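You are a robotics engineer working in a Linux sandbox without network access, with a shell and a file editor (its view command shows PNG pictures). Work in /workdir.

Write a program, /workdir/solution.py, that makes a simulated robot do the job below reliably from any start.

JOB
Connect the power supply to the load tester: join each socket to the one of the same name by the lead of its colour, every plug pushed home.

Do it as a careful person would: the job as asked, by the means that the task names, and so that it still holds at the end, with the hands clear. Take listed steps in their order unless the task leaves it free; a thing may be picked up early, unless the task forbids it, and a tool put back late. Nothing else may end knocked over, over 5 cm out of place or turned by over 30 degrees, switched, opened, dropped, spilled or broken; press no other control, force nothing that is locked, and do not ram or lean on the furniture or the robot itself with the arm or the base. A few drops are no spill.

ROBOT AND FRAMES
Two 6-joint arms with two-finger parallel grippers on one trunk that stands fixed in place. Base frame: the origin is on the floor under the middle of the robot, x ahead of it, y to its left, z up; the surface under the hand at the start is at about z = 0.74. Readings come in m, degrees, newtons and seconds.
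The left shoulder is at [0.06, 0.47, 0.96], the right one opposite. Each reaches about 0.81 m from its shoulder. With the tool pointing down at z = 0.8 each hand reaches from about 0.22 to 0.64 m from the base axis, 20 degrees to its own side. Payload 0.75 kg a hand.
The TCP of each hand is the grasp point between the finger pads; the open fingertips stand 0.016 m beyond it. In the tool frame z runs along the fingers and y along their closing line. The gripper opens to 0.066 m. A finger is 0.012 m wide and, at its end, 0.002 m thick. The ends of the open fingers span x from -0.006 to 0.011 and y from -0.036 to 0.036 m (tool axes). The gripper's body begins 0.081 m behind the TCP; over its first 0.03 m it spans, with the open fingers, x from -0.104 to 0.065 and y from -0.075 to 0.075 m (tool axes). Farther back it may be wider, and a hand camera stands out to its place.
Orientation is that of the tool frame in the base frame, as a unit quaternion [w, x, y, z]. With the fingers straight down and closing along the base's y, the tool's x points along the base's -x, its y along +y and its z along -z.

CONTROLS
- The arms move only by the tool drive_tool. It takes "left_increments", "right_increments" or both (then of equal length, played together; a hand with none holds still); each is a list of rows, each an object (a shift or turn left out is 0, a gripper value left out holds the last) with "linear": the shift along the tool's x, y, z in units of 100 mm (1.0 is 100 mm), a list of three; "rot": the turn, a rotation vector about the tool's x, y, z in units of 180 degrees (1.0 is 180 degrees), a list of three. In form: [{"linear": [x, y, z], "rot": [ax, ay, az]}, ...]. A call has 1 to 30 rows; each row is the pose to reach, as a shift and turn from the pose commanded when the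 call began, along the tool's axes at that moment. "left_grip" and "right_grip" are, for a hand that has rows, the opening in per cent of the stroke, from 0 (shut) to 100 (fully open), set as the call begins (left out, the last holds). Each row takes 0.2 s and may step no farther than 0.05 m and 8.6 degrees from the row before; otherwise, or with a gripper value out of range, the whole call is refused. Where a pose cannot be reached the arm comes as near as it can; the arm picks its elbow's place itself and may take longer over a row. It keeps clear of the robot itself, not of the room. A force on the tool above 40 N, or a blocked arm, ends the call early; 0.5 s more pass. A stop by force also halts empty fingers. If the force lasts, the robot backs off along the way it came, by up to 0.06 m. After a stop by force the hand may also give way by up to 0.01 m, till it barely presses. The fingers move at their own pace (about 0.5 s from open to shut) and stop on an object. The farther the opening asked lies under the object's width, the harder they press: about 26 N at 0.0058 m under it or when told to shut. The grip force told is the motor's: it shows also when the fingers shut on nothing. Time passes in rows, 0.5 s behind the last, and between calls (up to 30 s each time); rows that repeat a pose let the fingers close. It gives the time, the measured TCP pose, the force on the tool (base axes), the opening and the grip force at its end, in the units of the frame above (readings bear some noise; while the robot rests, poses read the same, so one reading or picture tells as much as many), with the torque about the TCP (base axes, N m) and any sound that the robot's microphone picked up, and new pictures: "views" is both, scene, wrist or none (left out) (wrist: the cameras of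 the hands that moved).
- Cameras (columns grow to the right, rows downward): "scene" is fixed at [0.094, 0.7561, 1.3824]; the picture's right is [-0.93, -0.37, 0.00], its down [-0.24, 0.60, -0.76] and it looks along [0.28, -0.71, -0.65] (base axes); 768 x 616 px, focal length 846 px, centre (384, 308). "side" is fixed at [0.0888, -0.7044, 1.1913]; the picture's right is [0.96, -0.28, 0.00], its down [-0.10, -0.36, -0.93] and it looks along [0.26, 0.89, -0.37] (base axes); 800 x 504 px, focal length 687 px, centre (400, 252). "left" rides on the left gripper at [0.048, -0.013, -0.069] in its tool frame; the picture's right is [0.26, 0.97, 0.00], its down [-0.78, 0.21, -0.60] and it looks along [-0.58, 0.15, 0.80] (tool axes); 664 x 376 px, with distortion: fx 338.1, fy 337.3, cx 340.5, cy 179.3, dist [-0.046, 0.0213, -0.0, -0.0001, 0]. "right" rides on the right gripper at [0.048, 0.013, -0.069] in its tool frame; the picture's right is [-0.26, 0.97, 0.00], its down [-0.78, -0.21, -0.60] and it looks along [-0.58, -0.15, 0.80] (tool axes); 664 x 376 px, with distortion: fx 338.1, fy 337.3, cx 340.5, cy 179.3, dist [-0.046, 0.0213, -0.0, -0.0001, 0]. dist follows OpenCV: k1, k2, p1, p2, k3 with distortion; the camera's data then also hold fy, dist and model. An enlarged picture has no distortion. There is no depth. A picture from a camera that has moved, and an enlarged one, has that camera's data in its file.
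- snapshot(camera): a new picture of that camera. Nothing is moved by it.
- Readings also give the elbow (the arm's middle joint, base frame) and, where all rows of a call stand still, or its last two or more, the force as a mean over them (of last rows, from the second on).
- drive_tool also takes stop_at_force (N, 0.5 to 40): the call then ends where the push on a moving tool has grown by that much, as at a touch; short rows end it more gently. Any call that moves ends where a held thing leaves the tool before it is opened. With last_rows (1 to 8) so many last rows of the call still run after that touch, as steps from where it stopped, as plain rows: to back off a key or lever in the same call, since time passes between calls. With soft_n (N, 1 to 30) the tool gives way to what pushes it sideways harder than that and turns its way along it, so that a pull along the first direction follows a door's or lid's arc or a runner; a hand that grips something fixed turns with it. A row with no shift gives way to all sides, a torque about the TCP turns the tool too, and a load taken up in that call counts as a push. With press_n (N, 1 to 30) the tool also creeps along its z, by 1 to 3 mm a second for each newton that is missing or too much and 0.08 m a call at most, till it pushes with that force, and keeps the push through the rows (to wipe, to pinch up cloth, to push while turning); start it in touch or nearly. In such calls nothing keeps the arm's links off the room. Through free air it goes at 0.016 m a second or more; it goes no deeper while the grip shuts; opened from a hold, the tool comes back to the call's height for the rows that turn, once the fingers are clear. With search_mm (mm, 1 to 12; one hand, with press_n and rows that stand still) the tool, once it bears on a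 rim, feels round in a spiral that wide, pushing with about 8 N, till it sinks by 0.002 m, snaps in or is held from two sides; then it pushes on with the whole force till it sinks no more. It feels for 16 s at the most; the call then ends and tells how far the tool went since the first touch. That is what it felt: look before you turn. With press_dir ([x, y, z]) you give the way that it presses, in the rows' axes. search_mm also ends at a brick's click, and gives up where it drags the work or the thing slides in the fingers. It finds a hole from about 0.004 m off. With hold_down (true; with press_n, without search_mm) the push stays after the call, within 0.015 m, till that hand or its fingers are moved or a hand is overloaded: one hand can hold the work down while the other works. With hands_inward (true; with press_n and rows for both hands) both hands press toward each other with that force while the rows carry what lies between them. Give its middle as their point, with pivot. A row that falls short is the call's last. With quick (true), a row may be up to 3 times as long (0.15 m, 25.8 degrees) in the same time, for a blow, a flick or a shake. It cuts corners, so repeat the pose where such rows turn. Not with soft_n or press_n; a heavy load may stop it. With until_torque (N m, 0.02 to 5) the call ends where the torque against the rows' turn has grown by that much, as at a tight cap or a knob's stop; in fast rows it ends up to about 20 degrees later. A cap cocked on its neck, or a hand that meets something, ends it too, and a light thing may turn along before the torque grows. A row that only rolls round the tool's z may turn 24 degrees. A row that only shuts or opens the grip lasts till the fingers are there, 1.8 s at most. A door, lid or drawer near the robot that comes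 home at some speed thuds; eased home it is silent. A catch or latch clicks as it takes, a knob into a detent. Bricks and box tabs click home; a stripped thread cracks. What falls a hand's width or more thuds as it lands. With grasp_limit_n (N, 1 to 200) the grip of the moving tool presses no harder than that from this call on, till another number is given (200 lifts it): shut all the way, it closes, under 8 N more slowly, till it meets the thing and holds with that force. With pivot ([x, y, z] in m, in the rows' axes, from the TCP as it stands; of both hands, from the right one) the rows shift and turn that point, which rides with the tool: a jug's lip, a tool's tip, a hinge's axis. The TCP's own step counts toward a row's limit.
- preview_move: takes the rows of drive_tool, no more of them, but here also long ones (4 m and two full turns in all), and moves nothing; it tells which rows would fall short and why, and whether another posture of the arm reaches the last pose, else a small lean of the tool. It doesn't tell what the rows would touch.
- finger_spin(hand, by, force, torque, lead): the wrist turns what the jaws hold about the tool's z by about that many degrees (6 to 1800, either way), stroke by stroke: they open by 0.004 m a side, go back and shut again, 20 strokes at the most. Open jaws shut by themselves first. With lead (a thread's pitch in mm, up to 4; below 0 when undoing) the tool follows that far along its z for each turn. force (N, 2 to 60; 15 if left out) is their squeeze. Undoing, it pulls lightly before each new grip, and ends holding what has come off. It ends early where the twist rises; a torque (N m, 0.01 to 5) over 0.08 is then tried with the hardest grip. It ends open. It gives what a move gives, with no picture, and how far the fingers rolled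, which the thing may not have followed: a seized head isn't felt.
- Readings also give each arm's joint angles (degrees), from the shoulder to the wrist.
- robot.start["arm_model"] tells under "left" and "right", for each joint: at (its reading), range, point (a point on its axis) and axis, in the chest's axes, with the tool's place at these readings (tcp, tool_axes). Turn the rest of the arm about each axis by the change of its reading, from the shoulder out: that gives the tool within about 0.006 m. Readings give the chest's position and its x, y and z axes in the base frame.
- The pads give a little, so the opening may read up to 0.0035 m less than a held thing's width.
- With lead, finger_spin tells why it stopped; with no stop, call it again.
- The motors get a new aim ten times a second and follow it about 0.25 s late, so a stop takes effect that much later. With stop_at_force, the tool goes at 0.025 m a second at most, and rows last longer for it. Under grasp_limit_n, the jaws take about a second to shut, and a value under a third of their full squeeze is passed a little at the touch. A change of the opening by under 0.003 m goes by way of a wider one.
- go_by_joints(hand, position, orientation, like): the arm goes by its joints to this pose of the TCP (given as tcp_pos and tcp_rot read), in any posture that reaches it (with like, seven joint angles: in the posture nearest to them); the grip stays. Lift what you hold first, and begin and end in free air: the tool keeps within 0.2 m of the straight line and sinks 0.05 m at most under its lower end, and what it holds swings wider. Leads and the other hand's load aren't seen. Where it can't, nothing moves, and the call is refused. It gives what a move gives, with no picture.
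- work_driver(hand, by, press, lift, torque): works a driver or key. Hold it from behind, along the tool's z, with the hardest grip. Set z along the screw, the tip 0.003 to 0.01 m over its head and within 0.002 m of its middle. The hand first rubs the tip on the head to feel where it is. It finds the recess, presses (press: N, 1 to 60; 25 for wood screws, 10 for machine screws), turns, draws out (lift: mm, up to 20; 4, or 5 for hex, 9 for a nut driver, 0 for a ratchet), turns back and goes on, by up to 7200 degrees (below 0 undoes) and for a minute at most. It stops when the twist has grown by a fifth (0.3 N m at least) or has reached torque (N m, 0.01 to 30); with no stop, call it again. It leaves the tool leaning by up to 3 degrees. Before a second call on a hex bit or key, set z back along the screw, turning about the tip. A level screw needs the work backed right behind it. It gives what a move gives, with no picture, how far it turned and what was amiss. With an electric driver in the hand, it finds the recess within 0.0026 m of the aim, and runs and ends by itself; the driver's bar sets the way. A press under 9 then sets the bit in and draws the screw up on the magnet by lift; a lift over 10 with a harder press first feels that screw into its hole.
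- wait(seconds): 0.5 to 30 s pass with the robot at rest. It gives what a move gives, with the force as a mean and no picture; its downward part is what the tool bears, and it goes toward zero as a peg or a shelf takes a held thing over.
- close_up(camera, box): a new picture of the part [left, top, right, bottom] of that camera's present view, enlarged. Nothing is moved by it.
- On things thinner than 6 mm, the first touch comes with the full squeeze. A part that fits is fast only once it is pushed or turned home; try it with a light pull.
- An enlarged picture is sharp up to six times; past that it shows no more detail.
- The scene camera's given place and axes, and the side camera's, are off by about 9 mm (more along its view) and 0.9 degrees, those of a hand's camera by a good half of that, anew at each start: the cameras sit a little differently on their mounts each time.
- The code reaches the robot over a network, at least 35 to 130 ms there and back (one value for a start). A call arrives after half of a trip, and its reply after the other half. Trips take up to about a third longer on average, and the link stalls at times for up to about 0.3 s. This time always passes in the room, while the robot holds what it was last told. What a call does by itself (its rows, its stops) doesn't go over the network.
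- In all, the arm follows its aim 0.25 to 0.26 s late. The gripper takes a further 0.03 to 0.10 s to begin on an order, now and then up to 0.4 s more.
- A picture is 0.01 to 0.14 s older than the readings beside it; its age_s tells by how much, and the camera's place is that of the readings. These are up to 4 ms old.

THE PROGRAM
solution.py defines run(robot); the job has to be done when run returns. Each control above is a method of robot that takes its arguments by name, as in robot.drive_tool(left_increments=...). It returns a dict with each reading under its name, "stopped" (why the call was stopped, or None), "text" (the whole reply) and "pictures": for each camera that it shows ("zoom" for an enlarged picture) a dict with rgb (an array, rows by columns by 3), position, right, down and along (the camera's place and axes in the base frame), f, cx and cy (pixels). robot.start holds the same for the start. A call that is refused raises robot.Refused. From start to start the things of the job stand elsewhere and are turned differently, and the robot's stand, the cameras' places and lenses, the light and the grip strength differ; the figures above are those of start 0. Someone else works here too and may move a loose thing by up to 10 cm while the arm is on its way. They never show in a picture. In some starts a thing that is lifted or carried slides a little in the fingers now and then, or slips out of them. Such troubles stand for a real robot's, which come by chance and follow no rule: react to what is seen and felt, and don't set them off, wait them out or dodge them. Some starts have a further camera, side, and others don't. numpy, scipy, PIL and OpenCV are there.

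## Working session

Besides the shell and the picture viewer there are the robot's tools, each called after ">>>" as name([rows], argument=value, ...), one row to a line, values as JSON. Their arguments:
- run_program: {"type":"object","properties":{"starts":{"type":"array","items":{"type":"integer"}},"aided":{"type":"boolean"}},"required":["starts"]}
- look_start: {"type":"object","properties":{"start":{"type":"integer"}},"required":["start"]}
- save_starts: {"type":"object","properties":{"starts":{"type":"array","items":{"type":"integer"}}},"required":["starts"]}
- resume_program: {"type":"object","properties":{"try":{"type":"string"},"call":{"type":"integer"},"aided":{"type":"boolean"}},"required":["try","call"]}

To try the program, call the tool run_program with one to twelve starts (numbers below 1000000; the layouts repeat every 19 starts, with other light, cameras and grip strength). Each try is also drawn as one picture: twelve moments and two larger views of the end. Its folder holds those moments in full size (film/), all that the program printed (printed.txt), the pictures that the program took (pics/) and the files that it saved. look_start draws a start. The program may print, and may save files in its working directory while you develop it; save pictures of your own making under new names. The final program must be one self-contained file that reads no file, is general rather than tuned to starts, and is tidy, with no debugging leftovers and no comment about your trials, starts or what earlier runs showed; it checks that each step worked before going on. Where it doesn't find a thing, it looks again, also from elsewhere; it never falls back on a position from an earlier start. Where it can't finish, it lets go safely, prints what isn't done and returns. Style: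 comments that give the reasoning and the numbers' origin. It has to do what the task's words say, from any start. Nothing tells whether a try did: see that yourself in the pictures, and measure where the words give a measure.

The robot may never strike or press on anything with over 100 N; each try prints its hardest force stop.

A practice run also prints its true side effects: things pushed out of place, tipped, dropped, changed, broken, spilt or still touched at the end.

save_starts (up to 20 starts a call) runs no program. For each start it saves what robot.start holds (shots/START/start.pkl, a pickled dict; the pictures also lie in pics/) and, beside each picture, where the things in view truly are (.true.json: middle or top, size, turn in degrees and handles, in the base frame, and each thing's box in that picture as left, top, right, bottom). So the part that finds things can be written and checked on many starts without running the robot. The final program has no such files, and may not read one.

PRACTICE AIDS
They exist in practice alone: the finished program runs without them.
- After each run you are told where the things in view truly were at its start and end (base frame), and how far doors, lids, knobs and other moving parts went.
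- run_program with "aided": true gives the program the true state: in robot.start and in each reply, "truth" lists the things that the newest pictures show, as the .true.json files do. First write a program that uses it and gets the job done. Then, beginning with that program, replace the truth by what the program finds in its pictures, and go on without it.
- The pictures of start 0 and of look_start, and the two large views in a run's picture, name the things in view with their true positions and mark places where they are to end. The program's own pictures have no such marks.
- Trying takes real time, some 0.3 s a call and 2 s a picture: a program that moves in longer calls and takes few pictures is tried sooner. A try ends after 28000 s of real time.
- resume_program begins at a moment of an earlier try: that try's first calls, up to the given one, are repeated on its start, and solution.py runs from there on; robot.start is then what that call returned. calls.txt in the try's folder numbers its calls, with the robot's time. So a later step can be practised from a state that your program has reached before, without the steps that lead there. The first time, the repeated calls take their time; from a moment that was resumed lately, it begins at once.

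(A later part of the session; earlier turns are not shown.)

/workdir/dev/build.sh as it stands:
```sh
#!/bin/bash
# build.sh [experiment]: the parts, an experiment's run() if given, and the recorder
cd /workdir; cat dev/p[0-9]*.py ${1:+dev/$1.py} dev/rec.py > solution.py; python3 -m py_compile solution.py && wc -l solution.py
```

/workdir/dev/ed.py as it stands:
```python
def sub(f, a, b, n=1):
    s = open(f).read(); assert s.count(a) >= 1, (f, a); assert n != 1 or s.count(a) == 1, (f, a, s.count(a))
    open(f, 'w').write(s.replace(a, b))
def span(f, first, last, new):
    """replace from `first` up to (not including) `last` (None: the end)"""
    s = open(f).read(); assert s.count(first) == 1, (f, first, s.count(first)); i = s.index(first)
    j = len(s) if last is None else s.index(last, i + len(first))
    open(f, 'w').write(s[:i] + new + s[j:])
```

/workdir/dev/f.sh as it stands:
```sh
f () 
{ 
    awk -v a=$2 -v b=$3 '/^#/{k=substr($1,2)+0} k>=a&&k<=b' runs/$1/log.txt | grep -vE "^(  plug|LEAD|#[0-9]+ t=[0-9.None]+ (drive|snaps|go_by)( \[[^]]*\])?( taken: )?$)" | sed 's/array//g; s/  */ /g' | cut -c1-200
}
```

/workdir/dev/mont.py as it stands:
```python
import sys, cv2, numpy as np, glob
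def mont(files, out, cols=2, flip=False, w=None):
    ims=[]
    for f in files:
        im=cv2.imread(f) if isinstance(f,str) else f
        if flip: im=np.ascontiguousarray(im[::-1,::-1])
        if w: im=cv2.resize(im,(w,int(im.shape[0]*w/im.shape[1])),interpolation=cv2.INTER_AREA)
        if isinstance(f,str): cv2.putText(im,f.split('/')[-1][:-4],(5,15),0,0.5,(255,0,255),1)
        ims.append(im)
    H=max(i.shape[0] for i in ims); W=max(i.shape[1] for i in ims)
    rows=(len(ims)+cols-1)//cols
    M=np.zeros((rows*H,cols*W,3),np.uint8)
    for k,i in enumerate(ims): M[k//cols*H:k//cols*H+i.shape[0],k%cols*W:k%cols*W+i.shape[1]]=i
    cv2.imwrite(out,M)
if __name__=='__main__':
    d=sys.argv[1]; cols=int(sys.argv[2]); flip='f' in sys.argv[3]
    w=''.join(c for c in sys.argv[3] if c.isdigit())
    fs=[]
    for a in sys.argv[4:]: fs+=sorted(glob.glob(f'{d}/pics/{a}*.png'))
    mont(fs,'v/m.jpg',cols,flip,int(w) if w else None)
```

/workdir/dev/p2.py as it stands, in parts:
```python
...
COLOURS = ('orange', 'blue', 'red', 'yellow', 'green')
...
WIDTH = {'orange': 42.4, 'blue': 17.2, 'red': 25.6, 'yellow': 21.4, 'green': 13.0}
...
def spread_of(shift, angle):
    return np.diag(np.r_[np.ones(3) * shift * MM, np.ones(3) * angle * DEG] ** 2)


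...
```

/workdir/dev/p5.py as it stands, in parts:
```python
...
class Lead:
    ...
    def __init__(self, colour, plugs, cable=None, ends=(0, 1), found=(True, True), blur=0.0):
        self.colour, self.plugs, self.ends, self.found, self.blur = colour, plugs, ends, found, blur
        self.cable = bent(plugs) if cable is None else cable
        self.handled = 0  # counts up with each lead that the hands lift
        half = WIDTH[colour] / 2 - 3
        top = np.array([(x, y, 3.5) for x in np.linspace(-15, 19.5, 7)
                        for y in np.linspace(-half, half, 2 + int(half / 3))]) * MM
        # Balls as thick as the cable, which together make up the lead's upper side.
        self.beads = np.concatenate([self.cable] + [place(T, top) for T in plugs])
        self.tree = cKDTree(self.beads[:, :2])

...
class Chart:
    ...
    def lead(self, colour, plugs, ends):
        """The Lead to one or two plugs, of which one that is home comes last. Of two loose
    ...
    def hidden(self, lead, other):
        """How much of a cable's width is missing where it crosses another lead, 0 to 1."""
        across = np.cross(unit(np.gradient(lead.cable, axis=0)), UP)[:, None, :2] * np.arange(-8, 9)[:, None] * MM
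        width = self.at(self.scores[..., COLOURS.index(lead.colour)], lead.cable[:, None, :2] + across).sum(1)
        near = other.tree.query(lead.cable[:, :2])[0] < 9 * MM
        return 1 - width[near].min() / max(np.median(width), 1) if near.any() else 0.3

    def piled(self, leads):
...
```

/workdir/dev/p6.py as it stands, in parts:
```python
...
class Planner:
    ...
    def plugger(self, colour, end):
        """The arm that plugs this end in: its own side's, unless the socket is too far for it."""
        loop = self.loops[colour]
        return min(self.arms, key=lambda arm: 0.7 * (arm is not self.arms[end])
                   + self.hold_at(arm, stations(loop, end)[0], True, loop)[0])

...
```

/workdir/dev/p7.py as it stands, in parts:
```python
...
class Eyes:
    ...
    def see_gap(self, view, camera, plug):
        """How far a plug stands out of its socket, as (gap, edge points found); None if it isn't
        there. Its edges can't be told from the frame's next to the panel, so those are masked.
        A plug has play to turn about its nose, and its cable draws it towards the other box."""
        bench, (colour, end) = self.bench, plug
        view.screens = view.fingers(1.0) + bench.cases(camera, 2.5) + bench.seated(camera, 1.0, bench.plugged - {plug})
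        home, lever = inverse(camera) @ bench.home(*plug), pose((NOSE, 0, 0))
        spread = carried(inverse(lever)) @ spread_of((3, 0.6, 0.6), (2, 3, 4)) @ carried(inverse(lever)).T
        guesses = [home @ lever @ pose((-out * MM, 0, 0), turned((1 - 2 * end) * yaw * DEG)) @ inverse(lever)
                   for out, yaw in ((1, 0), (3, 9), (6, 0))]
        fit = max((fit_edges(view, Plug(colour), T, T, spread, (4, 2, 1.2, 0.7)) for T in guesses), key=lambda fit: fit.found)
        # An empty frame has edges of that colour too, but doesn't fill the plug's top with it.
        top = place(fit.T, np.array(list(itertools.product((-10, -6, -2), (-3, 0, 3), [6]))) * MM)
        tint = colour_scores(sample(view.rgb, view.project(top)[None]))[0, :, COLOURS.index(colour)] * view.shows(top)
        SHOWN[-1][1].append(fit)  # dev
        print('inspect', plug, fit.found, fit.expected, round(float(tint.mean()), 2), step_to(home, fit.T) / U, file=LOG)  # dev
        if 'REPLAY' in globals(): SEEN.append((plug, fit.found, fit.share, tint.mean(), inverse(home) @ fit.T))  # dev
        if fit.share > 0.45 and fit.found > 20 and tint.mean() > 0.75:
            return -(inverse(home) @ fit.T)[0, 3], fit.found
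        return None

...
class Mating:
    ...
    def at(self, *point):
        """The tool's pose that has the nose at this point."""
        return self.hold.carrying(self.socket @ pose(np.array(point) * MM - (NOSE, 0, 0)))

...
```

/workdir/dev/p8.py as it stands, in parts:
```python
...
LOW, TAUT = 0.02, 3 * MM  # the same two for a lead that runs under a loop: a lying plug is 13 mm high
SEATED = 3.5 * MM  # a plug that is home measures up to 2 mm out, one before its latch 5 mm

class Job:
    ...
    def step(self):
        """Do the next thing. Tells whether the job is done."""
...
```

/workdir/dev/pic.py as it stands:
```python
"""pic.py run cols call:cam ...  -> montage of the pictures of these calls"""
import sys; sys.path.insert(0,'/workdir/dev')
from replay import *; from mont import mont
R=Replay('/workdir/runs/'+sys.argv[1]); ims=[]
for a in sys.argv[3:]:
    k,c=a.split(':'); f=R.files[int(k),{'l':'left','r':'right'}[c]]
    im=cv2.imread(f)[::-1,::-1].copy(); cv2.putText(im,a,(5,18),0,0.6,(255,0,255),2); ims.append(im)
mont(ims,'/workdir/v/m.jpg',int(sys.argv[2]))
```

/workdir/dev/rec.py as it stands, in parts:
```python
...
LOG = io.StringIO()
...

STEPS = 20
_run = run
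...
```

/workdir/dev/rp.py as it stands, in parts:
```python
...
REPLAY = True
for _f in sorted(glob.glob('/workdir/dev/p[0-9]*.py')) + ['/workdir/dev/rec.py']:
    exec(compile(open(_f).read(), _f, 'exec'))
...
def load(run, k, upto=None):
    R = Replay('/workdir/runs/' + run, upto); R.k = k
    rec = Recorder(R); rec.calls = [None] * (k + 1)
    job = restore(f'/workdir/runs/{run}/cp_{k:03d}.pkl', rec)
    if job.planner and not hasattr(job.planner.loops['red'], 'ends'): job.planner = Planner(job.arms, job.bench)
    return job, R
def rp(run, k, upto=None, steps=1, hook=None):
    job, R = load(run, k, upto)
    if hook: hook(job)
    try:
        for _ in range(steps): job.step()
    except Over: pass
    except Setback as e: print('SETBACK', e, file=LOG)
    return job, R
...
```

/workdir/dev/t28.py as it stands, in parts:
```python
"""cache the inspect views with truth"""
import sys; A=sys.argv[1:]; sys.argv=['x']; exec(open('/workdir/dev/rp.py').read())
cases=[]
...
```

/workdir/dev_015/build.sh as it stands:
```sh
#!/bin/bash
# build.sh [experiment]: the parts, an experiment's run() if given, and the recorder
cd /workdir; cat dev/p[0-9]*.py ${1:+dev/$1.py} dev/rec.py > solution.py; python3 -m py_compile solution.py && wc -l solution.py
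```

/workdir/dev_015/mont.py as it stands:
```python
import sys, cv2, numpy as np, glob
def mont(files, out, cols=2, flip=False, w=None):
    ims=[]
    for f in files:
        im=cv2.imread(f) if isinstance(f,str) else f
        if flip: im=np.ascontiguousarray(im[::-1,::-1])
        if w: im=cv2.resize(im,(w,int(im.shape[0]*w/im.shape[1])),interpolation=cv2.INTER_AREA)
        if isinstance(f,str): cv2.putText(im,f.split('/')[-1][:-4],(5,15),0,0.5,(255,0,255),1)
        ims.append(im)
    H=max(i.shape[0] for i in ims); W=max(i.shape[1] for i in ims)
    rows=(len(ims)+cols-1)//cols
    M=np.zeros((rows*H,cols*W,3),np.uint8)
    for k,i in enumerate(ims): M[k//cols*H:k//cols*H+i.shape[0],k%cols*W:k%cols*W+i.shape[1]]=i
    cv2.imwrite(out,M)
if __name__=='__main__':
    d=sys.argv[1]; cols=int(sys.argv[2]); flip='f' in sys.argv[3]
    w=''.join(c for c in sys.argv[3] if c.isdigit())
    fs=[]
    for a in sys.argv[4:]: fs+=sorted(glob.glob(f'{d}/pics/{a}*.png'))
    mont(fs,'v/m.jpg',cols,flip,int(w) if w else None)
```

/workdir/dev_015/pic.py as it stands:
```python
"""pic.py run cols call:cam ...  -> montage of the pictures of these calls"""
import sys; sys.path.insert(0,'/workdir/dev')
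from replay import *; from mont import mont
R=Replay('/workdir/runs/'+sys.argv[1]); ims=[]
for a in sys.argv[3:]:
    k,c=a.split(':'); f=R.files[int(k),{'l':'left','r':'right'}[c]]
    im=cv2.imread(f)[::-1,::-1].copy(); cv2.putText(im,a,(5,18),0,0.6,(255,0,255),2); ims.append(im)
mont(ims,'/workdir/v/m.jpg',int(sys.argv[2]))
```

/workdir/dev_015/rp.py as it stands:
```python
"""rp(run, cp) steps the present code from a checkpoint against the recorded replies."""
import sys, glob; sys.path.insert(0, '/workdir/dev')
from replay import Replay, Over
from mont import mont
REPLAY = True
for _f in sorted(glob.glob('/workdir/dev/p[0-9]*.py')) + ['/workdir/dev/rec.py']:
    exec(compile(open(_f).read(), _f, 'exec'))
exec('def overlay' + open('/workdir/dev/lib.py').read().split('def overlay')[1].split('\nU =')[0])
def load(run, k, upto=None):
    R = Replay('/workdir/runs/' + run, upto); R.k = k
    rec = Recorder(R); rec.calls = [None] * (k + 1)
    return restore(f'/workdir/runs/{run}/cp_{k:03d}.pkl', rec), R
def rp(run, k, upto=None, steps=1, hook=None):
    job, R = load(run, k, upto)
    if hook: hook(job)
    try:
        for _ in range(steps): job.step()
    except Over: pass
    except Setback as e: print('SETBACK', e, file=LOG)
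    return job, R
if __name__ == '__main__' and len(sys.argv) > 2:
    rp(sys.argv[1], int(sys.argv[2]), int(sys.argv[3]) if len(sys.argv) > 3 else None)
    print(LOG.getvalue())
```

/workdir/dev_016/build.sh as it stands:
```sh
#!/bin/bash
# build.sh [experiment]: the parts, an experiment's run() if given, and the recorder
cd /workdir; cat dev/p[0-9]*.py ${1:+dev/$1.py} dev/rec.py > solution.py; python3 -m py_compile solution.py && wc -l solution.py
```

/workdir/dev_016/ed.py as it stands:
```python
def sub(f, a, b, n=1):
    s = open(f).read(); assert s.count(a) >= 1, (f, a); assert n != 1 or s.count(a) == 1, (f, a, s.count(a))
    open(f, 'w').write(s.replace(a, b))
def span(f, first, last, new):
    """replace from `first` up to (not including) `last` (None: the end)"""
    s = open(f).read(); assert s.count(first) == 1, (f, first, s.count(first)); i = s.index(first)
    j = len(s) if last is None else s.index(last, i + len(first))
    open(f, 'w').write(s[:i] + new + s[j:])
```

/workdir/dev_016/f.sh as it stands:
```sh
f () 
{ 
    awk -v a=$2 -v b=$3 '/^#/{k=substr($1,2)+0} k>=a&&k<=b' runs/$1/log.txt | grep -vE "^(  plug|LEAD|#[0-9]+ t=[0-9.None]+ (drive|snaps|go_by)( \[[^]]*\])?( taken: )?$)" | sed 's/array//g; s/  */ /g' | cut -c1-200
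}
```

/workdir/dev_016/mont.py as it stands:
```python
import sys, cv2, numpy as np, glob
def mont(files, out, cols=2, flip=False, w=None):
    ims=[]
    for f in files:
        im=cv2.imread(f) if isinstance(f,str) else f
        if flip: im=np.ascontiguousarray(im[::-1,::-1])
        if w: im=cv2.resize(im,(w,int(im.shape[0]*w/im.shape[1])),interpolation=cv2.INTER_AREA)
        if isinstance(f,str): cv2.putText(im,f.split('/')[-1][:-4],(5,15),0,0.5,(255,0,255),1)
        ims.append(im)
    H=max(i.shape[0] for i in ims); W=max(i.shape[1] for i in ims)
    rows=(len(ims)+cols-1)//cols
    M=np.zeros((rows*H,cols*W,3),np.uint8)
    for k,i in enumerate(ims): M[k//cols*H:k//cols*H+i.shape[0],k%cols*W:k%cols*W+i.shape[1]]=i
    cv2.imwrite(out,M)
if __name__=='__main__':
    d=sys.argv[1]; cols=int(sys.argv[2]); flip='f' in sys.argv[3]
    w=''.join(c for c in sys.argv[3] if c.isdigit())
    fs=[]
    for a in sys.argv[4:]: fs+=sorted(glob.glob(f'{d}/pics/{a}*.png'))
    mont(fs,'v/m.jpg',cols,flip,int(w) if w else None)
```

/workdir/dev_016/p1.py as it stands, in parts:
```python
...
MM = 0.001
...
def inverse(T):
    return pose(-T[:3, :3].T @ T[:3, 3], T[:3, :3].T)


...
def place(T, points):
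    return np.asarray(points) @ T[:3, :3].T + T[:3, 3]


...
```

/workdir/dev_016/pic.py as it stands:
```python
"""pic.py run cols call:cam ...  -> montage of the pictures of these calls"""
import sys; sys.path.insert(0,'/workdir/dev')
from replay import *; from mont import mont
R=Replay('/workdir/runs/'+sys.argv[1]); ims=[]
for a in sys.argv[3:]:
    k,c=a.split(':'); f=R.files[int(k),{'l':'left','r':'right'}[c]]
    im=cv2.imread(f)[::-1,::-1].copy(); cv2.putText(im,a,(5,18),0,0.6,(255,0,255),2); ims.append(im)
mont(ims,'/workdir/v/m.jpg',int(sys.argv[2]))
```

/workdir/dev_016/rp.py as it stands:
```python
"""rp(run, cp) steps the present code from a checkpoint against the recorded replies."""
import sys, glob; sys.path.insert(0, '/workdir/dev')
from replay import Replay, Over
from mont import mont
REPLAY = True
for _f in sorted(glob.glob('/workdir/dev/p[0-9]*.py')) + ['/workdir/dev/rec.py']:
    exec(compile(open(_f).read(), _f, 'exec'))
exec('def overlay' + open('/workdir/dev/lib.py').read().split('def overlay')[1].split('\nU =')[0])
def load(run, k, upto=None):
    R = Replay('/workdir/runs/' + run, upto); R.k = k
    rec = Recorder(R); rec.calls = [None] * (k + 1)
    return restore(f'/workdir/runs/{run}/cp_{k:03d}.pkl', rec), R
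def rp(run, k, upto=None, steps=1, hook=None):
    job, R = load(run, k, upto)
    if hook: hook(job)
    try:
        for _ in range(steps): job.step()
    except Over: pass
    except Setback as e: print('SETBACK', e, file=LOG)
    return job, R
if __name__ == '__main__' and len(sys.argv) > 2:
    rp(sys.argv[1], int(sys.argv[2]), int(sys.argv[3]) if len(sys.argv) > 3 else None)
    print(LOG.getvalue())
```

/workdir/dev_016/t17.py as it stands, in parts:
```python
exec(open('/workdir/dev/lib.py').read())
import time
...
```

```bash
cd /workdir; export OMP_NUM_THREADS=1 OPENBLAS_NUM_THREADS=1; cat > /tmp/e3.py <<'E'
import sys; sys.path.insert(0,'/workdir/dev')
from ed import *
p2,p4,p5,p6,p7,p8=(f'/workdir/dev/p{k}.py' for k in (2,4,5,6,7,8))
sub(p7,"spread_of((3, 0.6, 0.6), (2, 3, 4))","spread_of((3, 0.6, 0.3), (0.5, 0.5, 4))")
sub(p7,"((1, 0), (3, 9), (6, 0))","((0, 0), (2, 9), (6, 0))")
sub(p7,'''            return -(inverse(home) @ fit.T)[0, 3], fit.found
''','''            # The rounded rear edge makes a plug look 0.8 mm longer. Askew, it stands on one corner.
            off = inverse(home) @ fit.T
            return max(-off[0, 3] - 0.8 * MM, WIDTH[colour] / 2 * MM * abs(off[1, 0])), fit.found
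''')
sub(p8,"SEATED = 3.5 * MM  # a plug that is home measures up to 2 mm out, one before its latch 5 mm","SEATED = 1.9 * MM  # a plug that is home measures up to 1.5 mm out, one before its latch 4 mm")
sub('/workdir/dev/rec.py',"STEPS = 20","STEPS = 24")
E
python3 /tmp/e3.py && bash dev/build.sh; cat dev/t17.py; ls shots | head -30
```

```text
2138 solution.py
exec(open('/workdir/dev/lib.py').read())
import time
class Hands: pass
ims=[]
for n in map(int,sys.argv[1:]):
    H=restore(glob.glob(f'runs/010_start{n}/cp_*.pkl')[0]); b=H.bench; b.plugged=set()
    for v in H.overview: v.screens=v.arm.screens(2.0)+b.cases(v.arm.camera(v))
    t=time.time(); mid=np.mean([T[1,3] for T in b.boxes.values()])
    ch=Chart(H.overview,(0.14,mid-0.42),(0.46,0.84)); t1=time.time()
    pile=ch.piled([ch.lead(c,H.lying[c]) for c in COLOURS]); t2=time.time()
    pl=Planner(H.arms,b); [pl.spots(c) for c in COLOURS]; t3=time.time(); st=pl.next_step(pile,()); t4=time.time()
    cost,plan=pl.last; plan=plan[:-1]
    p,lo,out=pile,(),[]
    for l,sp in plan:
        k=p.index(l)
        if sp: out.append('%s>%.1f'%(l.colour[0],pl.shift_cost(k,p,lo))); p=p[:k]+p[k+1:]+(sp,)
        else:
            c,_,(p,lo)=[x for x in pl.pluggings(p,lo) if x[1] is l][0]; out.append('%s %.1f'%(l.colour[0],c))
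    print(n,'t %.1f %.1f'%(t3-t2,t4-t3),'pile',''.join(l.colour[0] for l in pile),'pluggers',''.join(pl.plugger(c,1).hand[0] for c in COLOURS),'cost %.2f'%cost,', '.join(out), np.array([c for c,_ in pl.landings('orange',1)]))
    im=cv2.resize(np.uint8(ch.rgb)[::-1,::-1,::-1],None,fx=1.5,fy=1.5); h,w=im.shape[:2]
    px=lambda p:np.int32(np.c_[w-((p[:,1]-ch.corner[1])/ch.CELL+0.5)*1.5,h-((p[:,0]-ch.corner[0])/ch.CELL+0.5)*1.5]*8)
    C=dict(orange=(0,120,255),blue=(255,60,0),red=(0,0,255),yellow=(0,255,255),green=(0,200,0))
    for l in pile: cv2.polylines(im,[px(l.cable)],False,(255,255,255),1,cv2.LINE_AA,3)
    for l in pl.loops.values(): cv2.polylines(im,[px(l.cable)],False,C[l.colour],1,cv2.LINE_AA,3)
    for l,s in plan:
        if s:
            cv2.polylines(im,[px(s.cable)],False,C[l.colour],2,cv2.LINE_AA,3)
            for p in px(s.beads[81:]): cv2.circle(im,tuple(map(int,p)),10,C[l.colour],-1,cv2.LINE_AA,3)
    cv2.putText(im,f"{n} {cost:.1f} "+' '.join(l.colour[0]+('>' if s else '') for l,s in plan),(5,15),0,0.55,(0,255,255),1); ims.append(im)
mont(ims,'v/m.jpg',3)
0
1
10
11
12
13
14
15
16
17
18
2
3
4
5
6
7
8
9
```

```bash
cd /workdir; export OMP_NUM_THREADS=1 OPENBLAS_NUM_THREADS=1; ls shots/4 shots/4/pics; python3 -c "
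import json;d=json.load(open('shots/4/pics/000_scene.true.json'))
for t in (d if isinstance(d,list) else d['things']): print({k:v for k,v in t.items() if k!='box'})" | cut -c1-220; ls runs | grep 010 | tr '\n' ' '; cat dev/lib.py | head -20
```

```text
shots/4:
pics
start.pkl

shots/4/pics:
000_left.json
000_left.png
000_left.true.json
000_right.json
000_right.png
000_right.true.json
000_scene.json
000_scene.png
000_scene.true.json
000_side.json
000_side.png
000_side.true.json
{'name': 'orange test lead', 'centre': [0.266, 0.095, 0.744], 'corners': [[0.265, 0.295, 0.746], [0.266, -0.105, 0.746], [0.266, -0.105, 0.746], [0.265, 0.295, 0.746]], 'top_z': 0.746}
{'name': 'orange block plug', 'centre': [0.265, 0.316, 0.746], 'size': [0.042, 0.013, 0.044], 'yaw': 0.0, 'tilt': 90, 'foot_top_z': [0.74, 0.753]}
{'name': 'orange block plug', 'centre': [0.266, -0.126, 0.746], 'size': [0.042, 0.013, 0.044], 'yaw': -180.0, 'tilt': 90, 'foot_top_z': [0.74, 0.753]}
{'name': 'blue test lead', 'centre': [0.409, 0.131, 0.744], 'corners': [[0.328, -0.052, 0.746], [0.328, -0.052, 0.746], [0.483, 0.317, 0.746], [0.483, 0.317, 0.746]], 'top_z': 0.746}
{'name': 'blue block plug', 'centre': [0.49, 0.336, 0.746], 'size': [0.017, 0.013, 0.044], 'yaw': -21.0, 'tilt': 90, 'foot_top_z': [0.74, 0.753]}
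{'name': 'blue block plug', 'centre': [0.318, -0.07, 0.746], 'size': [0.017, 0.013, 0.044], 'yaw': 153.0, 'tilt': 90, 'foot_top_z': [0.74, 0.753]}
{'name': 'red test lead', 'centre': [0.374, 0.004, 0.746], 'corners': [[0.365, 0.203, 0.746], [0.394, -0.195, 0.746], [0.394, -0.195, 0.746], [0.365, 0.203, 0.746]], 'top_z': 0.749}
{'name': 'red block plug', 'centre': [0.365, 0.224, 0.746], 'size': [0.026, 0.013, 0.044], 'yaw': 1.0, 'tilt': 90, 'foot_top_z': [0.74, 0.753]}
{'name': 'red block plug', 'centre': [0.397, -0.216, 0.746], 'size': [0.026, 0.013, 0.044], 'yaw': -171.0, 'tilt': 90, 'foot_top_z': [0.74, 0.753]}
{'name': 'yellow test lead', 'centre': [0.476, 0.123, 0.748], 'corners': [[0.425, 0.316, 0.748], [0.507, -0.073, 0.746], [0.507, -0.073, 0.746], [0.425, 0.316, 0.748]], 'top_z': 0.75}
{'name': 'yellow block plug', 'centre': [0.419, 0.336, 0.747], 'size': [0.021, 0.013, 0.044], 'yaw': 18.0, 'tilt': 88, 'foot_top_z': [0.74, 0.754]}
{'name': 'yellow block plug', 'centre': [0.508, -0.094, 0.747], 'size': [0.021, 0.013, 0.044], 'yaw': -177.0, 'tilt': 90, 'foot_top_z': [0.74, 0.753]}
{'name': 'green test lead', 'centre': [0.486, 0.031, 0.744], 'corners': [[0.462, -0.167, 0.746], [0.462, -0.167, 0.746], [0.489, 0.23, 0.746], [0.489, 0.23, 0.746]], 'top_z': 0.746}
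{'name': 'green block plug', 'centre': [0.487, 0.251, 0.746], 'size': [0.013, 0.013, 0.044], 'yaw': 6.0, 'tilt': 90, 'foot_top_z': [0.74, 0.753]}
{'name': 'green block plug', 'centre': [0.459, -0.188, 0.746], 'size': [0.013, 0.013, 0.044], 'yaw': 171.0, 'tilt': 90, 'foot_top_z': [0.74, 0.753]}
010_start0 010_start1 010_start10 010_start11 010_start12 010_start2 010_start3 010_start4 010_start6 010_start7 010_start8 010_start9 import glob, json, pickle, sys, io
sys.path.insert(0, "/workdir/dev"); LOG, SHOWN = io.StringIO(), []
for _f in sorted(glob.glob('/workdir/dev/p[0-9]*.py')):
    exec(compile(open(_f).read(), _f, 'exec'))
np.set_printoptions(precision=2, suppress=True, linewidth=200)
def loadpic(path):
    d = json.load(open(path[:-4] + '.json')); d['rgb'] = cv2.imread(path)[..., ::-1].copy(); return d
def start(s): return pickle.load(open(f'/workdir/shots/{s}/start.pkl', 'rb'))
def readpose(r, h):
    q = r[h + '_tcp_rot']; return pose(r[h + '_tcp_pos'], Rotation.from_quat([*q[1:], q[0]]).as_matrix())
def show(step): return np.r_[step[:3] / MM, step[3:] / DEG]
from mont import mont
def overlay(view, fits, s=1, crop=None):
    im = cv2.resize(np.uint8(view.rgb)[..., ::-1], None, fx=s, fy=s, interpolation=cv2.INTER_CUBIC); allp = []
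    for f in fits:
        if not hasattr(f, 'edges'): continue
        uv = (view.project(place(f.T, f.edges.points)) + 0.5) * s - 0.5; allp.append(uv)
        for p, h in zip(uv, f.hit): cv2.circle(im, tuple(int(round(x * 8)) for x in p), 8, (255, 255, 0) if h else (255, 0, 255), -1, cv2.LINE_AA, 3)
    if crop and allp:
        p = np.concatenate(allp); c = (p.min(0) + p.max(0)) / 2; r = max(p.max(0) - p.min(0)) * 0.5 * 1.6
```

```bash
cd /workdir; export OMP_NUM_THREADS=1 OPENBLAS_NUM_THREADS=1; cat > dev/t29.py <<'E'
"""t29.py run:cp ... : survey and plan from a checkpoint"""
import sys; A=sys.argv[1:]; sys.argv=['x']; exec(open('/workdir/dev/rp.py').read())
for a in A:
    run,k=a.split(':'); job,R=load(run,int(k)); LOG.truncate(0); LOG.seek(0)
    def stop(holds): raise Over
    job.hands.take=stop; t=time.time()
    try: job.step()
    except Over: pass
    print(a,round(time.time()-t),'pluggers',''.join(job.planner.plugger(c,1).hand[0] for c in COLOURS),'pile',''.join(l.colour[0] for l in job.pile))
    print(*[l.replace('array','') for l in LOG.getvalue().split('\n') if l[:4] in('PLAN','TAKE')],sep='\n')
E
python3 dev/t29.py 016_start0:0 016_start1:0 016_start1:30 016_start1:148 016_start1:178 016_start1:198 016_start1:430 016_start3:0 016_start4:0 016_start7:0 016_start10:0 2>&1 | sed 's/  */ /g' | cut -c1-200
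```

```text
016_start0:0 23 pluggers lrrrr pile obryg
PLAN g> 14.38 ['g>', 'r>', 'b>', 'o>', 'y>', 'b', 'r', 'g', 'o', 'y'] [391. 290.2]
TAKE ('left', 0.24, 'plug', ([2., 0., 2.]), ([180., 6., -24.])) ('right', 2.41, 'cable', ([36. , 0. , 6.5]), ([180., -35., -6.]))
016_start1:0 22 pluggers lrrrr pile obryg
PLAN o> 5.7 ['o>', 'y>', 'g>', 'r', 'b', 'g', 'o', 'y'] [271. 209.8]
TAKE ('left', 0.0, 'plug', ([2., 0., 2.]), ([ -0., 0., -24.])) ('right', 0.0, 'plug', ([2., 0., 2.]), ([ -0., 0., -24.]))
016_start1:30 16 pluggers lrrrr pile obryg
PLAN g> 4.46 ['g>', 'r', 'b', 'g', 'o', 'y'] [439. 209.8]
TAKE ('right', 0.84, 'cable', ([36. , 0. , 6.5]), ([180., -24., -6.])) ('left', 0.96, 'cable', ([76. , 0. , 6.5]), ([180., 24., -6.]))
016_start1:148 12 pluggers lrrrr pile oyg
PLAN o 1.84 ['o', 'y', 'g'] None
TAKE ('left', 0.0, 'plug', ([2., 0., 2.]), ([ -0., 0., -24.])) ('right', 0.4, 'plug', ([ 2. , 0. , -1.6]), ([ -0., 0., -24.]))
016_start1:178 15 pluggers lrrrr pile ygo
PLAN o+> 2.36 ['o>', 'o', 'y', 'g'] [517.9 241.9]
TAKE ('left', 0.4, 'plug', ([ 2. , 0. , -1.6]), ([ -0., 0., -24.]))
016_start1:198 16 pluggers lrrrr pile ygo
PLAN o+> 2.29 ['o>', 'o', 'y', 'g'] [517.9 241.9]
TAKE ('left', 0.4, 'plug', ([ 2. , 0. , -1.6]), ([ -0., 0., -24.]))
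016_start1:430 26 pluggers lrrrr pile yog
PLAN g> 5.58 ['g>', 'o>', 'o', 'y', 'g'] [271. 269.8]
TAKE ('left', 0.0, 'plug', ([2., 0., 2.]), ([ -0., 0., -24.])) ('right', 2.54, 'plug', ([2., 0., 2.]), ([ -0., 0., -12.]))
016_start3:0 45 pluggers rrrrr pile obrgy
PLAN b> 9.32 ['b>', 'y>', 'r>', 'g>', 'r', 'b', 'g', 'o>', 'o', 'y'] [271. 305.4]
TAKE ('left', 0.14, 'plug', ([2., 0., 2.]), ([ -0., 0., -24.])) ('right', 0.43, 'cable', ([36. , 0. , 6.5]), ([ -0., -24., -22.]))
016_start4:0 37 pluggers lrrrr pile obrgy
PLAN y> 11.88 ['y>', 'r>', 'o>', 'b>', 'g>', 'r', 'b', 'g', 'o', 'y'] [295. 212.5]
TAKE ('left', 0.0, 'plug', ([2., 0., 2.]), ([ -0., 0., -24.]))
016_start7:0 34 pluggers llrlr pile obyrg
PLAN g> 5.39 ['g>', 'r>', 'b', 'y>', 'r', 'g', 'o', 'y'] [331. 337.4]
TAKE ('right', 0.15, 'plug', ([2., 0., 2.]), ([180., 0., -24.])) ('left', 0.39, 'cable', ([36. , 0. , 6.5]), ([ -0., -12., -6.]))
016_start10:0 37 pluggers rrrrr pile obryg
PLAN g> 11.3 ['g>', 'r>', 'b>', 'b', 'y>', 'r', 'g', 'o>', 'o', 'y'] [355. 246.4]
TAKE ('right', 0.03, 'plug', ([2., 0., 2.]), ([ -0., 0., -24.])) ('left', 0.11, 'plug', ([2., 0., 2.]), ([ -0., -6., -12.]))
```

```bash
cd /workdir; export OMP_NUM_THREADS=1 OPENBLAS_NUM_THREADS=1; cat > /tmp/e4.py <<'E'
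import sys; sys.path.insert(0,'/workdir/dev')
from ed import *
p2,p4,p5,p6,p7,p8=(f'/workdir/dev/p{k}.py' for k in (2,4,5,6,7,8))
sub(p5,"        self.beads = np.concatenate([self.cable] + [place(T, top) for T in plugs])\n","        self.tops = [place(T, top) for T in plugs]\n        self.beads = np.concatenate([self.cable] + self.tops)\n")
sub(p5,'''        """How much of a cable's width is missing where it crosses another lead, 0 to 1."""
''','''        """How much of a cable's width is missing where it crosses another lead, 0 to 1.
        The other's colour on one of its plugs counts for more than that."""
        theirs = self.scores[..., COLOURS.index(other.colour)]
        if any((self.at(theirs, lead.tops[end][:, :2]) > 0.6).sum() >= 3 for end in lead.ends if lead.found[end]):
            return 2.0
''')
E
python3 /tmp/e4.py && bash dev/build.sh; python3 dev/t29.py 016_start1:178 016_start1:198 016_start1:217 016_start1:72 2>&1 | sed 's/  */ /g' | cut -c1-200
```

```text
2143 solution.py
016_start1:178 16 pluggers lrrrr pile yog
PLAN g> 1.96 ['g>', 'o', 'y', 'g'] [271. 269.8]
TAKE ('right', 0.0, 'plug', ([2., 0., 2.]), ([ -0., 0., -24.])) ('left', 0.07, 'plug', ([2., 0., 2.]), ([ -0., 6., -24.]))
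016_start1:198 13 pluggers lrrrr pile yog
PLAN g> 1.89 ['g>', 'o', 'y', 'g'] [271. 269.8]
TAKE ('left', 0.0, 'plug', ([2., 0., 2.]), ([ -0., 0., -24.])) ('right', 0.0, 'plug', ([2., 0., 2.]), ([ -0., 0., -24.]))
016_start1:217 14 pluggers lrrrr pile ygo
PLAN o+> 3.45 ['o>', 'g>', 'o', 'y', 'g'] [517.9 241.9]
TAKE ('left', 0.4, 'plug', ([ 2. , 0. , -1.6]), ([ -0., 0., -24.]))
016_start1:72 20 pluggers lrrrr pile obryg
PLAN r 2.18 ['r', 'b', 'o', 'y', 'g'] None
TAKE ('left', 0.0, 'plug', ([2., 0., 2.]), ([ -0., 0., -24.])) ('right', 0.0, 'plug', ([2., 0., 2.]), ([ -0., 0., -24.]))
```

>>> run_program(starts=[1,4,0,2,5,6], aided=true)

```text
start 1: the program ran to its end; ended at 646 s after 276 calls; force stops 0; side effects: none; picture: runs/018_start1/film.png
truly, at the start (base frame, m): orange test lead middle [0.274, 0.04, 0.744]; orange block plug middle [0.262, 0.261, 0.746], turned 3.0 degrees; orange block plug middle [0.287, -0.18, 0.746], turned -177.0 degrees; blue test lead middle [0.334, 0.017, 0.744]; blue block plug middle [0.322, 0.238, 0.746], turned 3.0 degrees; blue block plug middle [0.347, -0.203, 0.746], turned -177.0 degrees; red test lead middle [0.38, -0.024, 0.744]; red block plug middle [0.37, 0.197, 0.746], turned 3.0 degrees; red block plug middle [0.39, -0.245, 0.746], turned -177.0 degrees; yellow test lead middle [0.445, 0.133, 0.744]; yellow block plug middle [0.459, 0.354, 0.746], turned -4.0 degrees; yellow block plug middle [0.431, -0.087, 0.746], turned 176.0 degrees; green test lead middle [0.507, 0.023, 0.744]; green block plug middle [0.509, 0.244, 0.746], turned -1.0 degrees; green block plug middle [0.505, -0.198, 0.746], turned 179.0 degrees
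truly, at the end (base frame, m): orange test lead middle [0.401, 0.132, 0.761]; orange block plug middle [0.507, 0.241, 0.767], turned -90.0 degrees; orange block plug middle [0.507, 0.023, 0.769], turned -90.0 degrees; blue test lead middle [0.412, 0.054, 0.754]; blue block plug middle [0.507, 0.189, 0.766], turned -89.0 degrees; blue block plug middle [0.507, -0.081, 0.768], turned -90.0 degrees; red test lead middle [0.428, -0.017, 0.756]; red block plug middle [0.507, 0.143, 0.766], turned -90.0 degrees; red block plug middle [0.507, -0.177, 0.768], turned -90.0 degrees; yellow test lead middle [0.406, 0.088, 0.775]; yellow block plug middle [0.507, 0.209, 0.802], turned -90.0 degrees; yellow block plug middle [0.507, -0.033, 0.768], turned -90.0 degrees; green test lead middle [0.42, 0.02, 0.772]; green block plug middle [0.507, 0.165, 0.802], turned 91.0 degrees; green block plug middle [0.507, -0.127, 0.768], turned 90.0 degrees; one key cap middle [0.55, 0.488, 0.754], turned -90.0 degrees
All ten plugs are home.
o>@17 y>@33 g>@52 r@68 b@105 g@143 o@183 o+@213 y@239 t 645.8

start 4: the program ran to its end; ended at 1020 s after 401 calls; force stops 1, the hardest at 40 N; side effects: none; picture: runs/018_start4/film.png
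truly, at the start (base frame, m): orange test lead middle [0.266, 0.095, 0.744]; orange block plug middle [0.265, 0.316, 0.746], turned 0.0 degrees; orange block plug middle [0.266, -0.126, 0.746], turned -180.0 degrees; blue test lead middle [0.409, 0.131, 0.744]; blue block plug middle [0.49, 0.336, 0.746], turned -21.0 degrees; blue block plug middle [0.318, -0.07, 0.746], turned 153.0 degrees; red test lead middle [0.374, 0.004, 0.746]; red block plug middle [0.365, 0.224, 0.746], turned 1.0 degrees; red block plug middle [0.397, -0.216, 0.746], turned -171.0 degrees; yellow test lead middle [0.476, 0.123, 0.748]; yellow block plug middle [0.419, 0.336, 0.747], turned 18.0 degrees; yellow block plug middle [0.508, -0.094, 0.747], turned -177.0 degrees; green test lead middle [0.486, 0.031, 0.744]; green block plug middle [0.487, 0.251, 0.746], turned 6.0 degrees; green block plug middle [0.459, -0.188, 0.746], turned 171.0 degrees
truly, at the end (base frame, m): orange test lead middle [0.401, 0.133, 0.756]; orange block plug middle [0.507, 0.241, 0.766], turned -90.0 degrees; orange block plug middle [0.507, 0.023, 0.768], turned -90.0 degrees; blue test lead middle [0.413, 0.063, 0.754]; blue block plug middle [0.507, 0.188, 0.766], turned -88.0 degrees; blue block plug middle [0.507, -0.081, 0.768], turned -91.0 degrees; red test lead middle [0.422, -0.021, 0.758]; red block plug middle [0.505, 0.14, 0.766], turned -80.0 degrees; red block plug middle [0.507, -0.177, 0.768], turned -90.0 degrees; yellow test lead middle [0.409, 0.079, 0.769]; yellow block plug middle [0.507, 0.209, 0.802], turned -90.0 degrees; yellow block plug middle [0.507, -0.034, 0.768], turned -88.0 degrees; green test lead middle [0.418, 0.02, 0.775]; green block plug middle [0.507, 0.165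, 0.802], turned -90.0 degrees; green block plug middle [0.507, -0.127, 0.768], turned -90.0 degrees; one key cap middle [0.55, 0.488, 0.754], turned -90.0 degrees
Setback: stopped in row 6 (right hand): the arm was blocked; the commanded pose is now the measured one.
Setback: stopped in row 2 (right hand): the force on the tool passed its limit at 40 N (the readings are from after the stop); the commanded pose is now the measured one.
Not pushed home: red at the supply
b>@15 y>@39 g>@57 b@75 r>@111 r>@129 y>@147 y>@165 r@183 o@220 o+@251 y@277 g@315 !368 !393 t 1019.6

start 0: the program ran to its end; ended at 1468 s after 525 calls; force stops 0; side effects: none; picture: runs/018_start0/film.png
truly, at the start (base frame, m): orange test lead middle [0.228, 0.101, 0.744]; orange block plug middle [0.236, 0.322, 0.746], turned -2.0 degrees; orange block plug middle [0.22, -0.12, 0.746], turned 178.0 degrees; blue test lead middle [0.322, 0.131, 0.744]; blue block plug middle [0.37, 0.347, 0.746], turned -13.0 degrees; blue block plug middle [0.274, -0.084, 0.746], turned 167.0 degrees; red test lead middle [0.341, 0.032, 0.746]; red block plug middle [0.312, 0.251, 0.747], turned 11.0 degrees; red block plug middle [0.354, -0.188, 0.746], turned -178.0 degrees; yellow test lead middle [0.451, 0.016, 0.744]; yellow block plug middle [0.458, 0.237, 0.746], turned -1.0 degrees; yellow block plug middle [0.432, -0.204, 0.746], turned 172.0 degrees; green test lead middle [0.44, 0.098, 0.746]; green block plug middle [0.43, 0.319, 0.746], turned 0.0 degrees; green block plug middle [0.458, -0.122, 0.747], turned -175.0 degrees
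truly, at the end (base frame, m): orange test lead middle [0.309, 0.169, 0.75]; orange block plug middle [0.457, 0.291, 0.767], turned -90.0 degrees; orange block plug middle [0.267, -0.035, 0.746], turned -176.0 degrees; blue test lead middle [0.369, 0.109, 0.757]; blue block plug middle [0.457, 0.239, 0.766], turned -90.0 degrees; blue block plug middle [0.457, -0.031, 0.768], turned -90.0 degrees; red test lead middle [0.377, 0.038, 0.754]; red block plug middle [0.456, 0.192, 0.766], turned -86.0 degrees; red block plug middle [0.456, -0.126, 0.768], turned -95.0 degrees; yellow test lead middle [0.322, 0.069, 0.744]; yellow block plug middle [0.325, 0.29, 0.746], turned -2.0 degrees; yellow block plug middle [0.317, -0.152, 0.746], turned 178.0 degrees; green test lead middle [0.368, 0.07, 0.773]; green block plug middle [0.457, 0.215, 0.802], turned -90.0 degrees; green block plug middle [0.457, -0.077, 0.768], turned -90.0 degrees; one key cap middle [0.5, 0.538, 0.754], turned -90.0 degrees
Setback: the yellow lead is not where it was.
Not pushed home: orange at the tester, yellow at the supply, yellow at the tester
g>@17 r>@37 g>@55 r>@72 g>@91 b>@108 o>@126 y>@144 !146 b>@150 o>@166 b>@183 r>@205 r>@225 r>@244 r@261 y>@299 y>@320 y>@340 y>@361 y>@380 b>@397 b@416 g@456 o@497 t 1467.9

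start 2: the program ran to its end; ended at 1783 s after 902 calls; force stops 0; side effects: none; picture: runs/018_start2/film.png
truly, at the start (base frame, m): orange test lead middle [0.281, 0.045, 0.744]; orange block plug middle [0.271, 0.266, 0.746], turned 3.0 degrees; orange block plug middle [0.292, -0.175, 0.746], turned -177.0 degrees; blue test lead middle [0.404, 0.138, 0.744]; blue block plug middle [0.453, 0.353, 0.747], turned -12.0 degrees; blue block plug middle [0.357, -0.078, 0.75], turned 168.0 degrees; red test lead middle [0.354, -0.028, 0.744]; red block plug middle [0.375, 0.192, 0.746], turned -6.0 degrees; red block plug middle [0.335, -0.248, 0.746], turned 174.0 degrees; yellow test lead middle [0.504, -0.025, 0.744]; yellow block plug middle [0.505, 0.196, 0.746], turned 1.0 degrees; yellow block plug middle [0.499, -0.246, 0.746], turned 179.0 degrees; green test lead middle [0.471, 0.092, 0.744]; green block plug middle [0.489, 0.313, 0.746], turned -5.0 degrees; green block plug middle [0.452, -0.128, 0.746], turned 175.0 degrees
truly, at the end (base frame, m): orange test lead middle [0.346, 0.125, 0.751]; orange block plug middle [0.507, 0.241, 0.765], turned -90.0 degrees; orange block plug middle [0.273, -0.073, 0.746], turned 173.0 degrees; blue test lead middle [0.411, 0.055, 0.755]; blue block plug middle [0.507, 0.189, 0.766], turned -90.0 degrees; blue block plug middle [0.507, -0.081, 0.768], turned -91.0 degrees; red test lead middle [0.425, -0.017, 0.761]; red block plug middle [0.507, 0.143, 0.766], turned -88.0 degrees; red block plug middle [0.507, -0.176, 0.768], turned -92.0 degrees; yellow test lead middle [0.377, 0.087, 0.744]; yellow block plug middle [0.379, 0.308, 0.746], turned 0.0 degrees; yellow block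 plug middle [0.376, -0.134, 0.746], turned 180.0 degrees; green test lead middle [0.316, 0.09, 0.744]; green block plug middle [0.317, 0.311, 0.746], turned -1.0 degrees; green block plug middle [0.317, -0.131, 0.746], turned -180.0 degrees; one key cap middle [0.55, 0.488, 0.754], turned -90.0 degrees
Setback: the yellow lead is not where it was.
Setback: the orange plug does not go in.
Setback: the orange plug does not go in.
Setback: the orange plug does not go in.
Setback: the orange plug does not go in.
Setback: the orange plug does not go in.
Setback: the orange plug does not go in.
Setback: the orange plug does not go in.
Setback: the orange plug does not go in.
Not pushed home: orange at the tester, yellow at the supply, yellow at the tester, green at the supply, green at the tester
g>@17 b>@38 r>@56 y>@75 !77 y>@81 b@97 r@133 o@170 o+@199 !272 o+@287 !360 o+@375 !448 o+@463 !536 o+@551 !624 o+@639 !713 o+@728 !801 o+@816 !889 t 1782.7

start 5: the program ran to its end; ended at 947 s after 370 calls; force stops 2, the hardest at 40 N; side effects: none; picture: runs/018_start5/film.png
truly, at the start (base frame, m): orange test lead middle [0.229, 0.083, 0.744]; orange block plug middle [0.232, 0.304, 0.746], turned -1.0 degrees; orange block plug middle [0.226, -0.138, 0.746], turned 179.0 degrees; blue test lead middle [0.3, 0.12, 0.744]; blue block plug middle [0.318, 0.34, 0.746], turned -4.0 degrees; blue block plug middle [0.275, -0.1, 0.746], turned 171.0 degrees; red test lead middle [0.309, -0.015, 0.744]; red block plug middle [0.333, 0.205, 0.746], turned -7.0 degrees; red block plug middle [0.278, -0.233, 0.746], turned 169.0 degrees; yellow test lead middle [0.379, 0.109, 0.744]; yellow block plug middle [0.406, 0.328, 0.746], turned -7.0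 degrees; yellow block plug middle [0.352, -0.111, 0.746], turned 173.0 degrees; green test lead middle [0.425, 0.031, 0.744]; green block plug middle [0.436, 0.252, 0.746], turned -3.0 degrees; green block plug middle [0.413, -0.189, 0.746], turned 177.0 degrees
truly, at the end (base frame, m): orange test lead middle [0.351, 0.129, 0.759]; orange block plug middle [0.457, 0.241, 0.766], turned -90.0 degrees; orange block plug middle [0.456, 0.022, 0.768], turned -87.0 degrees; blue test lead middle [0.362, 0.054, 0.753]; blue block plug middle [0.457, 0.189, 0.766], turned -89.0 degrees; blue block plug middle [0.457, -0.081, 0.768], turned -90.0 degrees; red test lead middle [0.377, -0.017, 0.759]; red block plug middle [0.457, 0.143, 0.766], turned -89.0 degrees; red block plug middle [0.457, -0.176, 0.768], turned -91.0 degrees; yellow test lead middle [0.356, 0.089, 0.774]; yellow block plug middle [0.457, 0.209, 0.802], turned -90.0 degrees; yellow block plug middle [0.457, -0.033, 0.768], turned -90.0 degrees; green test lead middle [0.37, 0.02, 0.769]; green block plug middle [0.457, 0.165, 0.802], turned -89.0 degrees; green block plug middle [0.457, -0.127, 0.768], turned -90.0 degrees; five key cap middle [0.542, 0.488, 0.754], turned -90.0 degrees
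Setback: the left hand has no proper hold on the red lead.
Setback: the left hand has no proper hold on the blue lead.
Setback: stopped in row 1 (left hand): the force on the tool passed its limit at 40 N (the readings are from after the stop); the commanded pose is now the measured one.
Setback: the right hand has no proper hold on the orange lead.
Setback: the left hand has no proper hold on the orange lead.
While letting go: stopped in row 1 (left hand): the force on the tool passed its limit at 40 N (the readings are from after the stop); the commanded pose is now the measured one.
All ten plugs are home.
r>@17 !27 b>@37 !46 b>@56 y>@74 g>@93 b@111 r@146 g@196 o>@236 !242 o>@250 !255 o>@261 !267 o>@276 o@292 y@333 t 947.2

start 6: the program ran to its end; ended at 658 s after 286 calls; force stops 0; side effects: none; picture: runs/018_start6/film.png
truly, at the start (base frame, m): orange test lead middle [0.236, -0.06, 0.744]; orange block plug middle [0.247, 0.16, 0.746], turned -3.0 degrees; orange block plug middle [0.224, -0.281, 0.746], turned 177.0 degrees; blue test lead middle [0.266, -0.124, 0.744]; blue block plug middle [0.278, 0.097, 0.746], turned -3.0 degrees; blue block plug middle [0.254, -0.344, 0.746], turned 177.0 degrees; red test lead middle [0.452, 0.039, 0.744]; red block plug middle [0.434, 0.258, 0.746], turned 13.0 degrees; red block plug middle [0.439, -0.181, 0.746], turned 176.0 degrees; yellow test lead middle [0.36, -0.101, 0.744]; yellow block plug middle [0.367, 0.12, 0.746], turned -2.0 degrees; yellow block plug middle [0.353, -0.322, 0.746], turned 178.0 degrees; green test lead middle [0.414, -0.114, 0.744]; green block plug middle [0.389, 0.105, 0.746], turned 13.0 degrees; green block plug middle [0.419, -0.334, 0.746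], turned -179.0 degrees; one key cap middle [0.5, 0.388, 0.754], turned -90.0 degrees
truly, at the end (base frame, m): orange test lead middle [0.35, 0.031, 0.761]; orange block plug middle [0.456, 0.141, 0.767], turned -90.0 degrees; orange block plug middle [0.457, -0.077, 0.769], turned -90.0 degrees; blue test lead middle [0.362, -0.046, 0.754]; blue block plug middle [0.457, 0.089, 0.766], turned -90.0 degrees; blue block plug middle [0.457, -0.181, 0.768], turned -90.0 degrees; red test lead middle [0.378, -0.117, 0.755]; red block plug middle [0.457, 0.043, 0.766], turned -90.0 degrees; red block plug middle [0.457, -0.277, 0.768], turned -91.0 degrees; yellow test lead middle [0.356, -0.011, 0.774]; yellow block plug middle [0.457, 0.109, 0.802], turned -90.0 degrees; yellow block plug middle [0.457, -0.133, 0.768], turned -90.0 degrees; green test lead middle [0.369, -0.08, 0.769]; green block plug middle [0.457, 0.065, 0.802], turned -89.0 degrees; green block plug middle [0.457, -0.227, 0.768], turned -90.0 degrees; one key cap middle [0.5, 0.388, 0.754], turned -90.0 degrees
All ten plugs are home.
y>@17 g>@35 r>@53 r@70 b@108 g@148 o>@187 o@206 y@247 t 657.6
```

```bash
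cd /workdir; source dev/f.sh; f 018_start2 199 232; python3 dev/pic.py 018_start2 2 211:l 212:l 220:l 221:l
```

```text
PLAN o+ 0.6 ['o', 'y', 'g'] None
TAKE ('left', 0.07, 'plug', ([2., 0., 2.]), ([ -0., 0., -35.]))
refit left 2 [ 3.8 -1. 0.8 0. -2.1 0.4]
refit left 2 [-0.6 0.1 0.1 0.1 0.1 0.1]
down left [ 0.8 -0.1 0.6 -0.2 0.1 0.1] [269.8 -75.4 742.9] [-1.3 2.6 1.5]
shut left 40.9 [-0.6 -0.5 0.5 -0.3 -0.1 -0. ]
held left 120 139 [-0.5 0.1 0.3 -0.1 -0. -0.5] tip [-0.9 -0.1 -2.8] lean 34.9
socket 27 37 [ 0.6 -0.3 1.5 0. -0.2 -0.1]
nose [-20.5 0.3 -0.5]
held left 121 139 [-0. -0. 0. -0.1 -0.1 -0.1] tip [-0.9 -0.1 -2.8] lean 34.9
socket 27 40 [ 0.7 -0.3 1.6 0. -0.2 -0.1]
nose [-9.4 -0.9 2.2]
try orange 1 0.4 2.0 [-4.9 -1.2 0.9]
push [7 0 0] [-4.7 -2.4 0.7] [-10.4 2.2 1.7] False
push [9. 0. 0.] [-4. -3.3 0.2] [-16.9 6.1 4. ] False
push [0 0 0] [-4.5 -4.1 -0.2] [ 0.2 -3.1 -0.8] False
push [-1 0 0] [-10.5 -5.5 -2.9] [ 3. -5.4 -1.5] False
held left 121 139 [-0.3 -0. 0. 0.1 -0.1 0.3] tip [-0.6 -0. -2.9] lean 34.8
socket 27 38 [ 0.6 -0.2 1.4 0. -0.1 -0.1]
nose [-16.3 0.7 1.7]
held left 117 139 [ 0.1 0. -0. 0. -0. 0.2] tip [-0.7 -0.1 -2.8] lean 34.7
socket 34 51 [-0.6 -0.3 1.2 0.3 -0.2 -0.3]
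nose [-5.9 0.5 5.1]
try orange 1 0.4 3.0 [-3.9 -1.2 1.8]
push [7 0 0] [-3.9 -2.8 2.5] [-12.5 4.4 2.4] False
push [9. 0. 0.] [-3.6 -2.8 2.3] [-11.8 1.6 2. ] False
push [0 0 0] [-4.1 -3. 2.1] [-0.6 -2.4 -2.1] False
push [-1 0 0] [-10.8 -4.7 -0.2] [ 2.4 -3.8 -2.4] False
held left 118 139 [-0.1 -0. 0. 0. -0. -0.1] tip [-0.6 -0.1 -2.8] lean 34.7
socket 26 35 [ 0.6 -0.3 1.5 0. -0.2 -0.1]
nose [-18.8 2.1 1.8]
held left 119 139 [ 0. 0. 0. -0.1 -0.1 0. ] tip [-0.7 -0.1 -2.9] lean 34.6
socket 28 42 [-0.4 -0.3 1.4 0.3 -0.2 -0.3]
nose [-6.3 2. 2.4]
try orange 1 1.4 2.5 [-4.2 0.9 1.3]
push [7 0 0] [-4. -0.3 1.3] [-11.3 2.7 1.7] FalseTraceback (most recent call last):
  File "/workdir/dev/pic.py", line 6, in <module>
    k,c=a.split(':'); f=R.files[int(k),{'l':'left','r':'right'}[c]]
                        ~~~~~~~^^^^^^^^^^^^^^^^^^^^^^^^^^^^^^^^^^^^
KeyError: (212, 'left')
```

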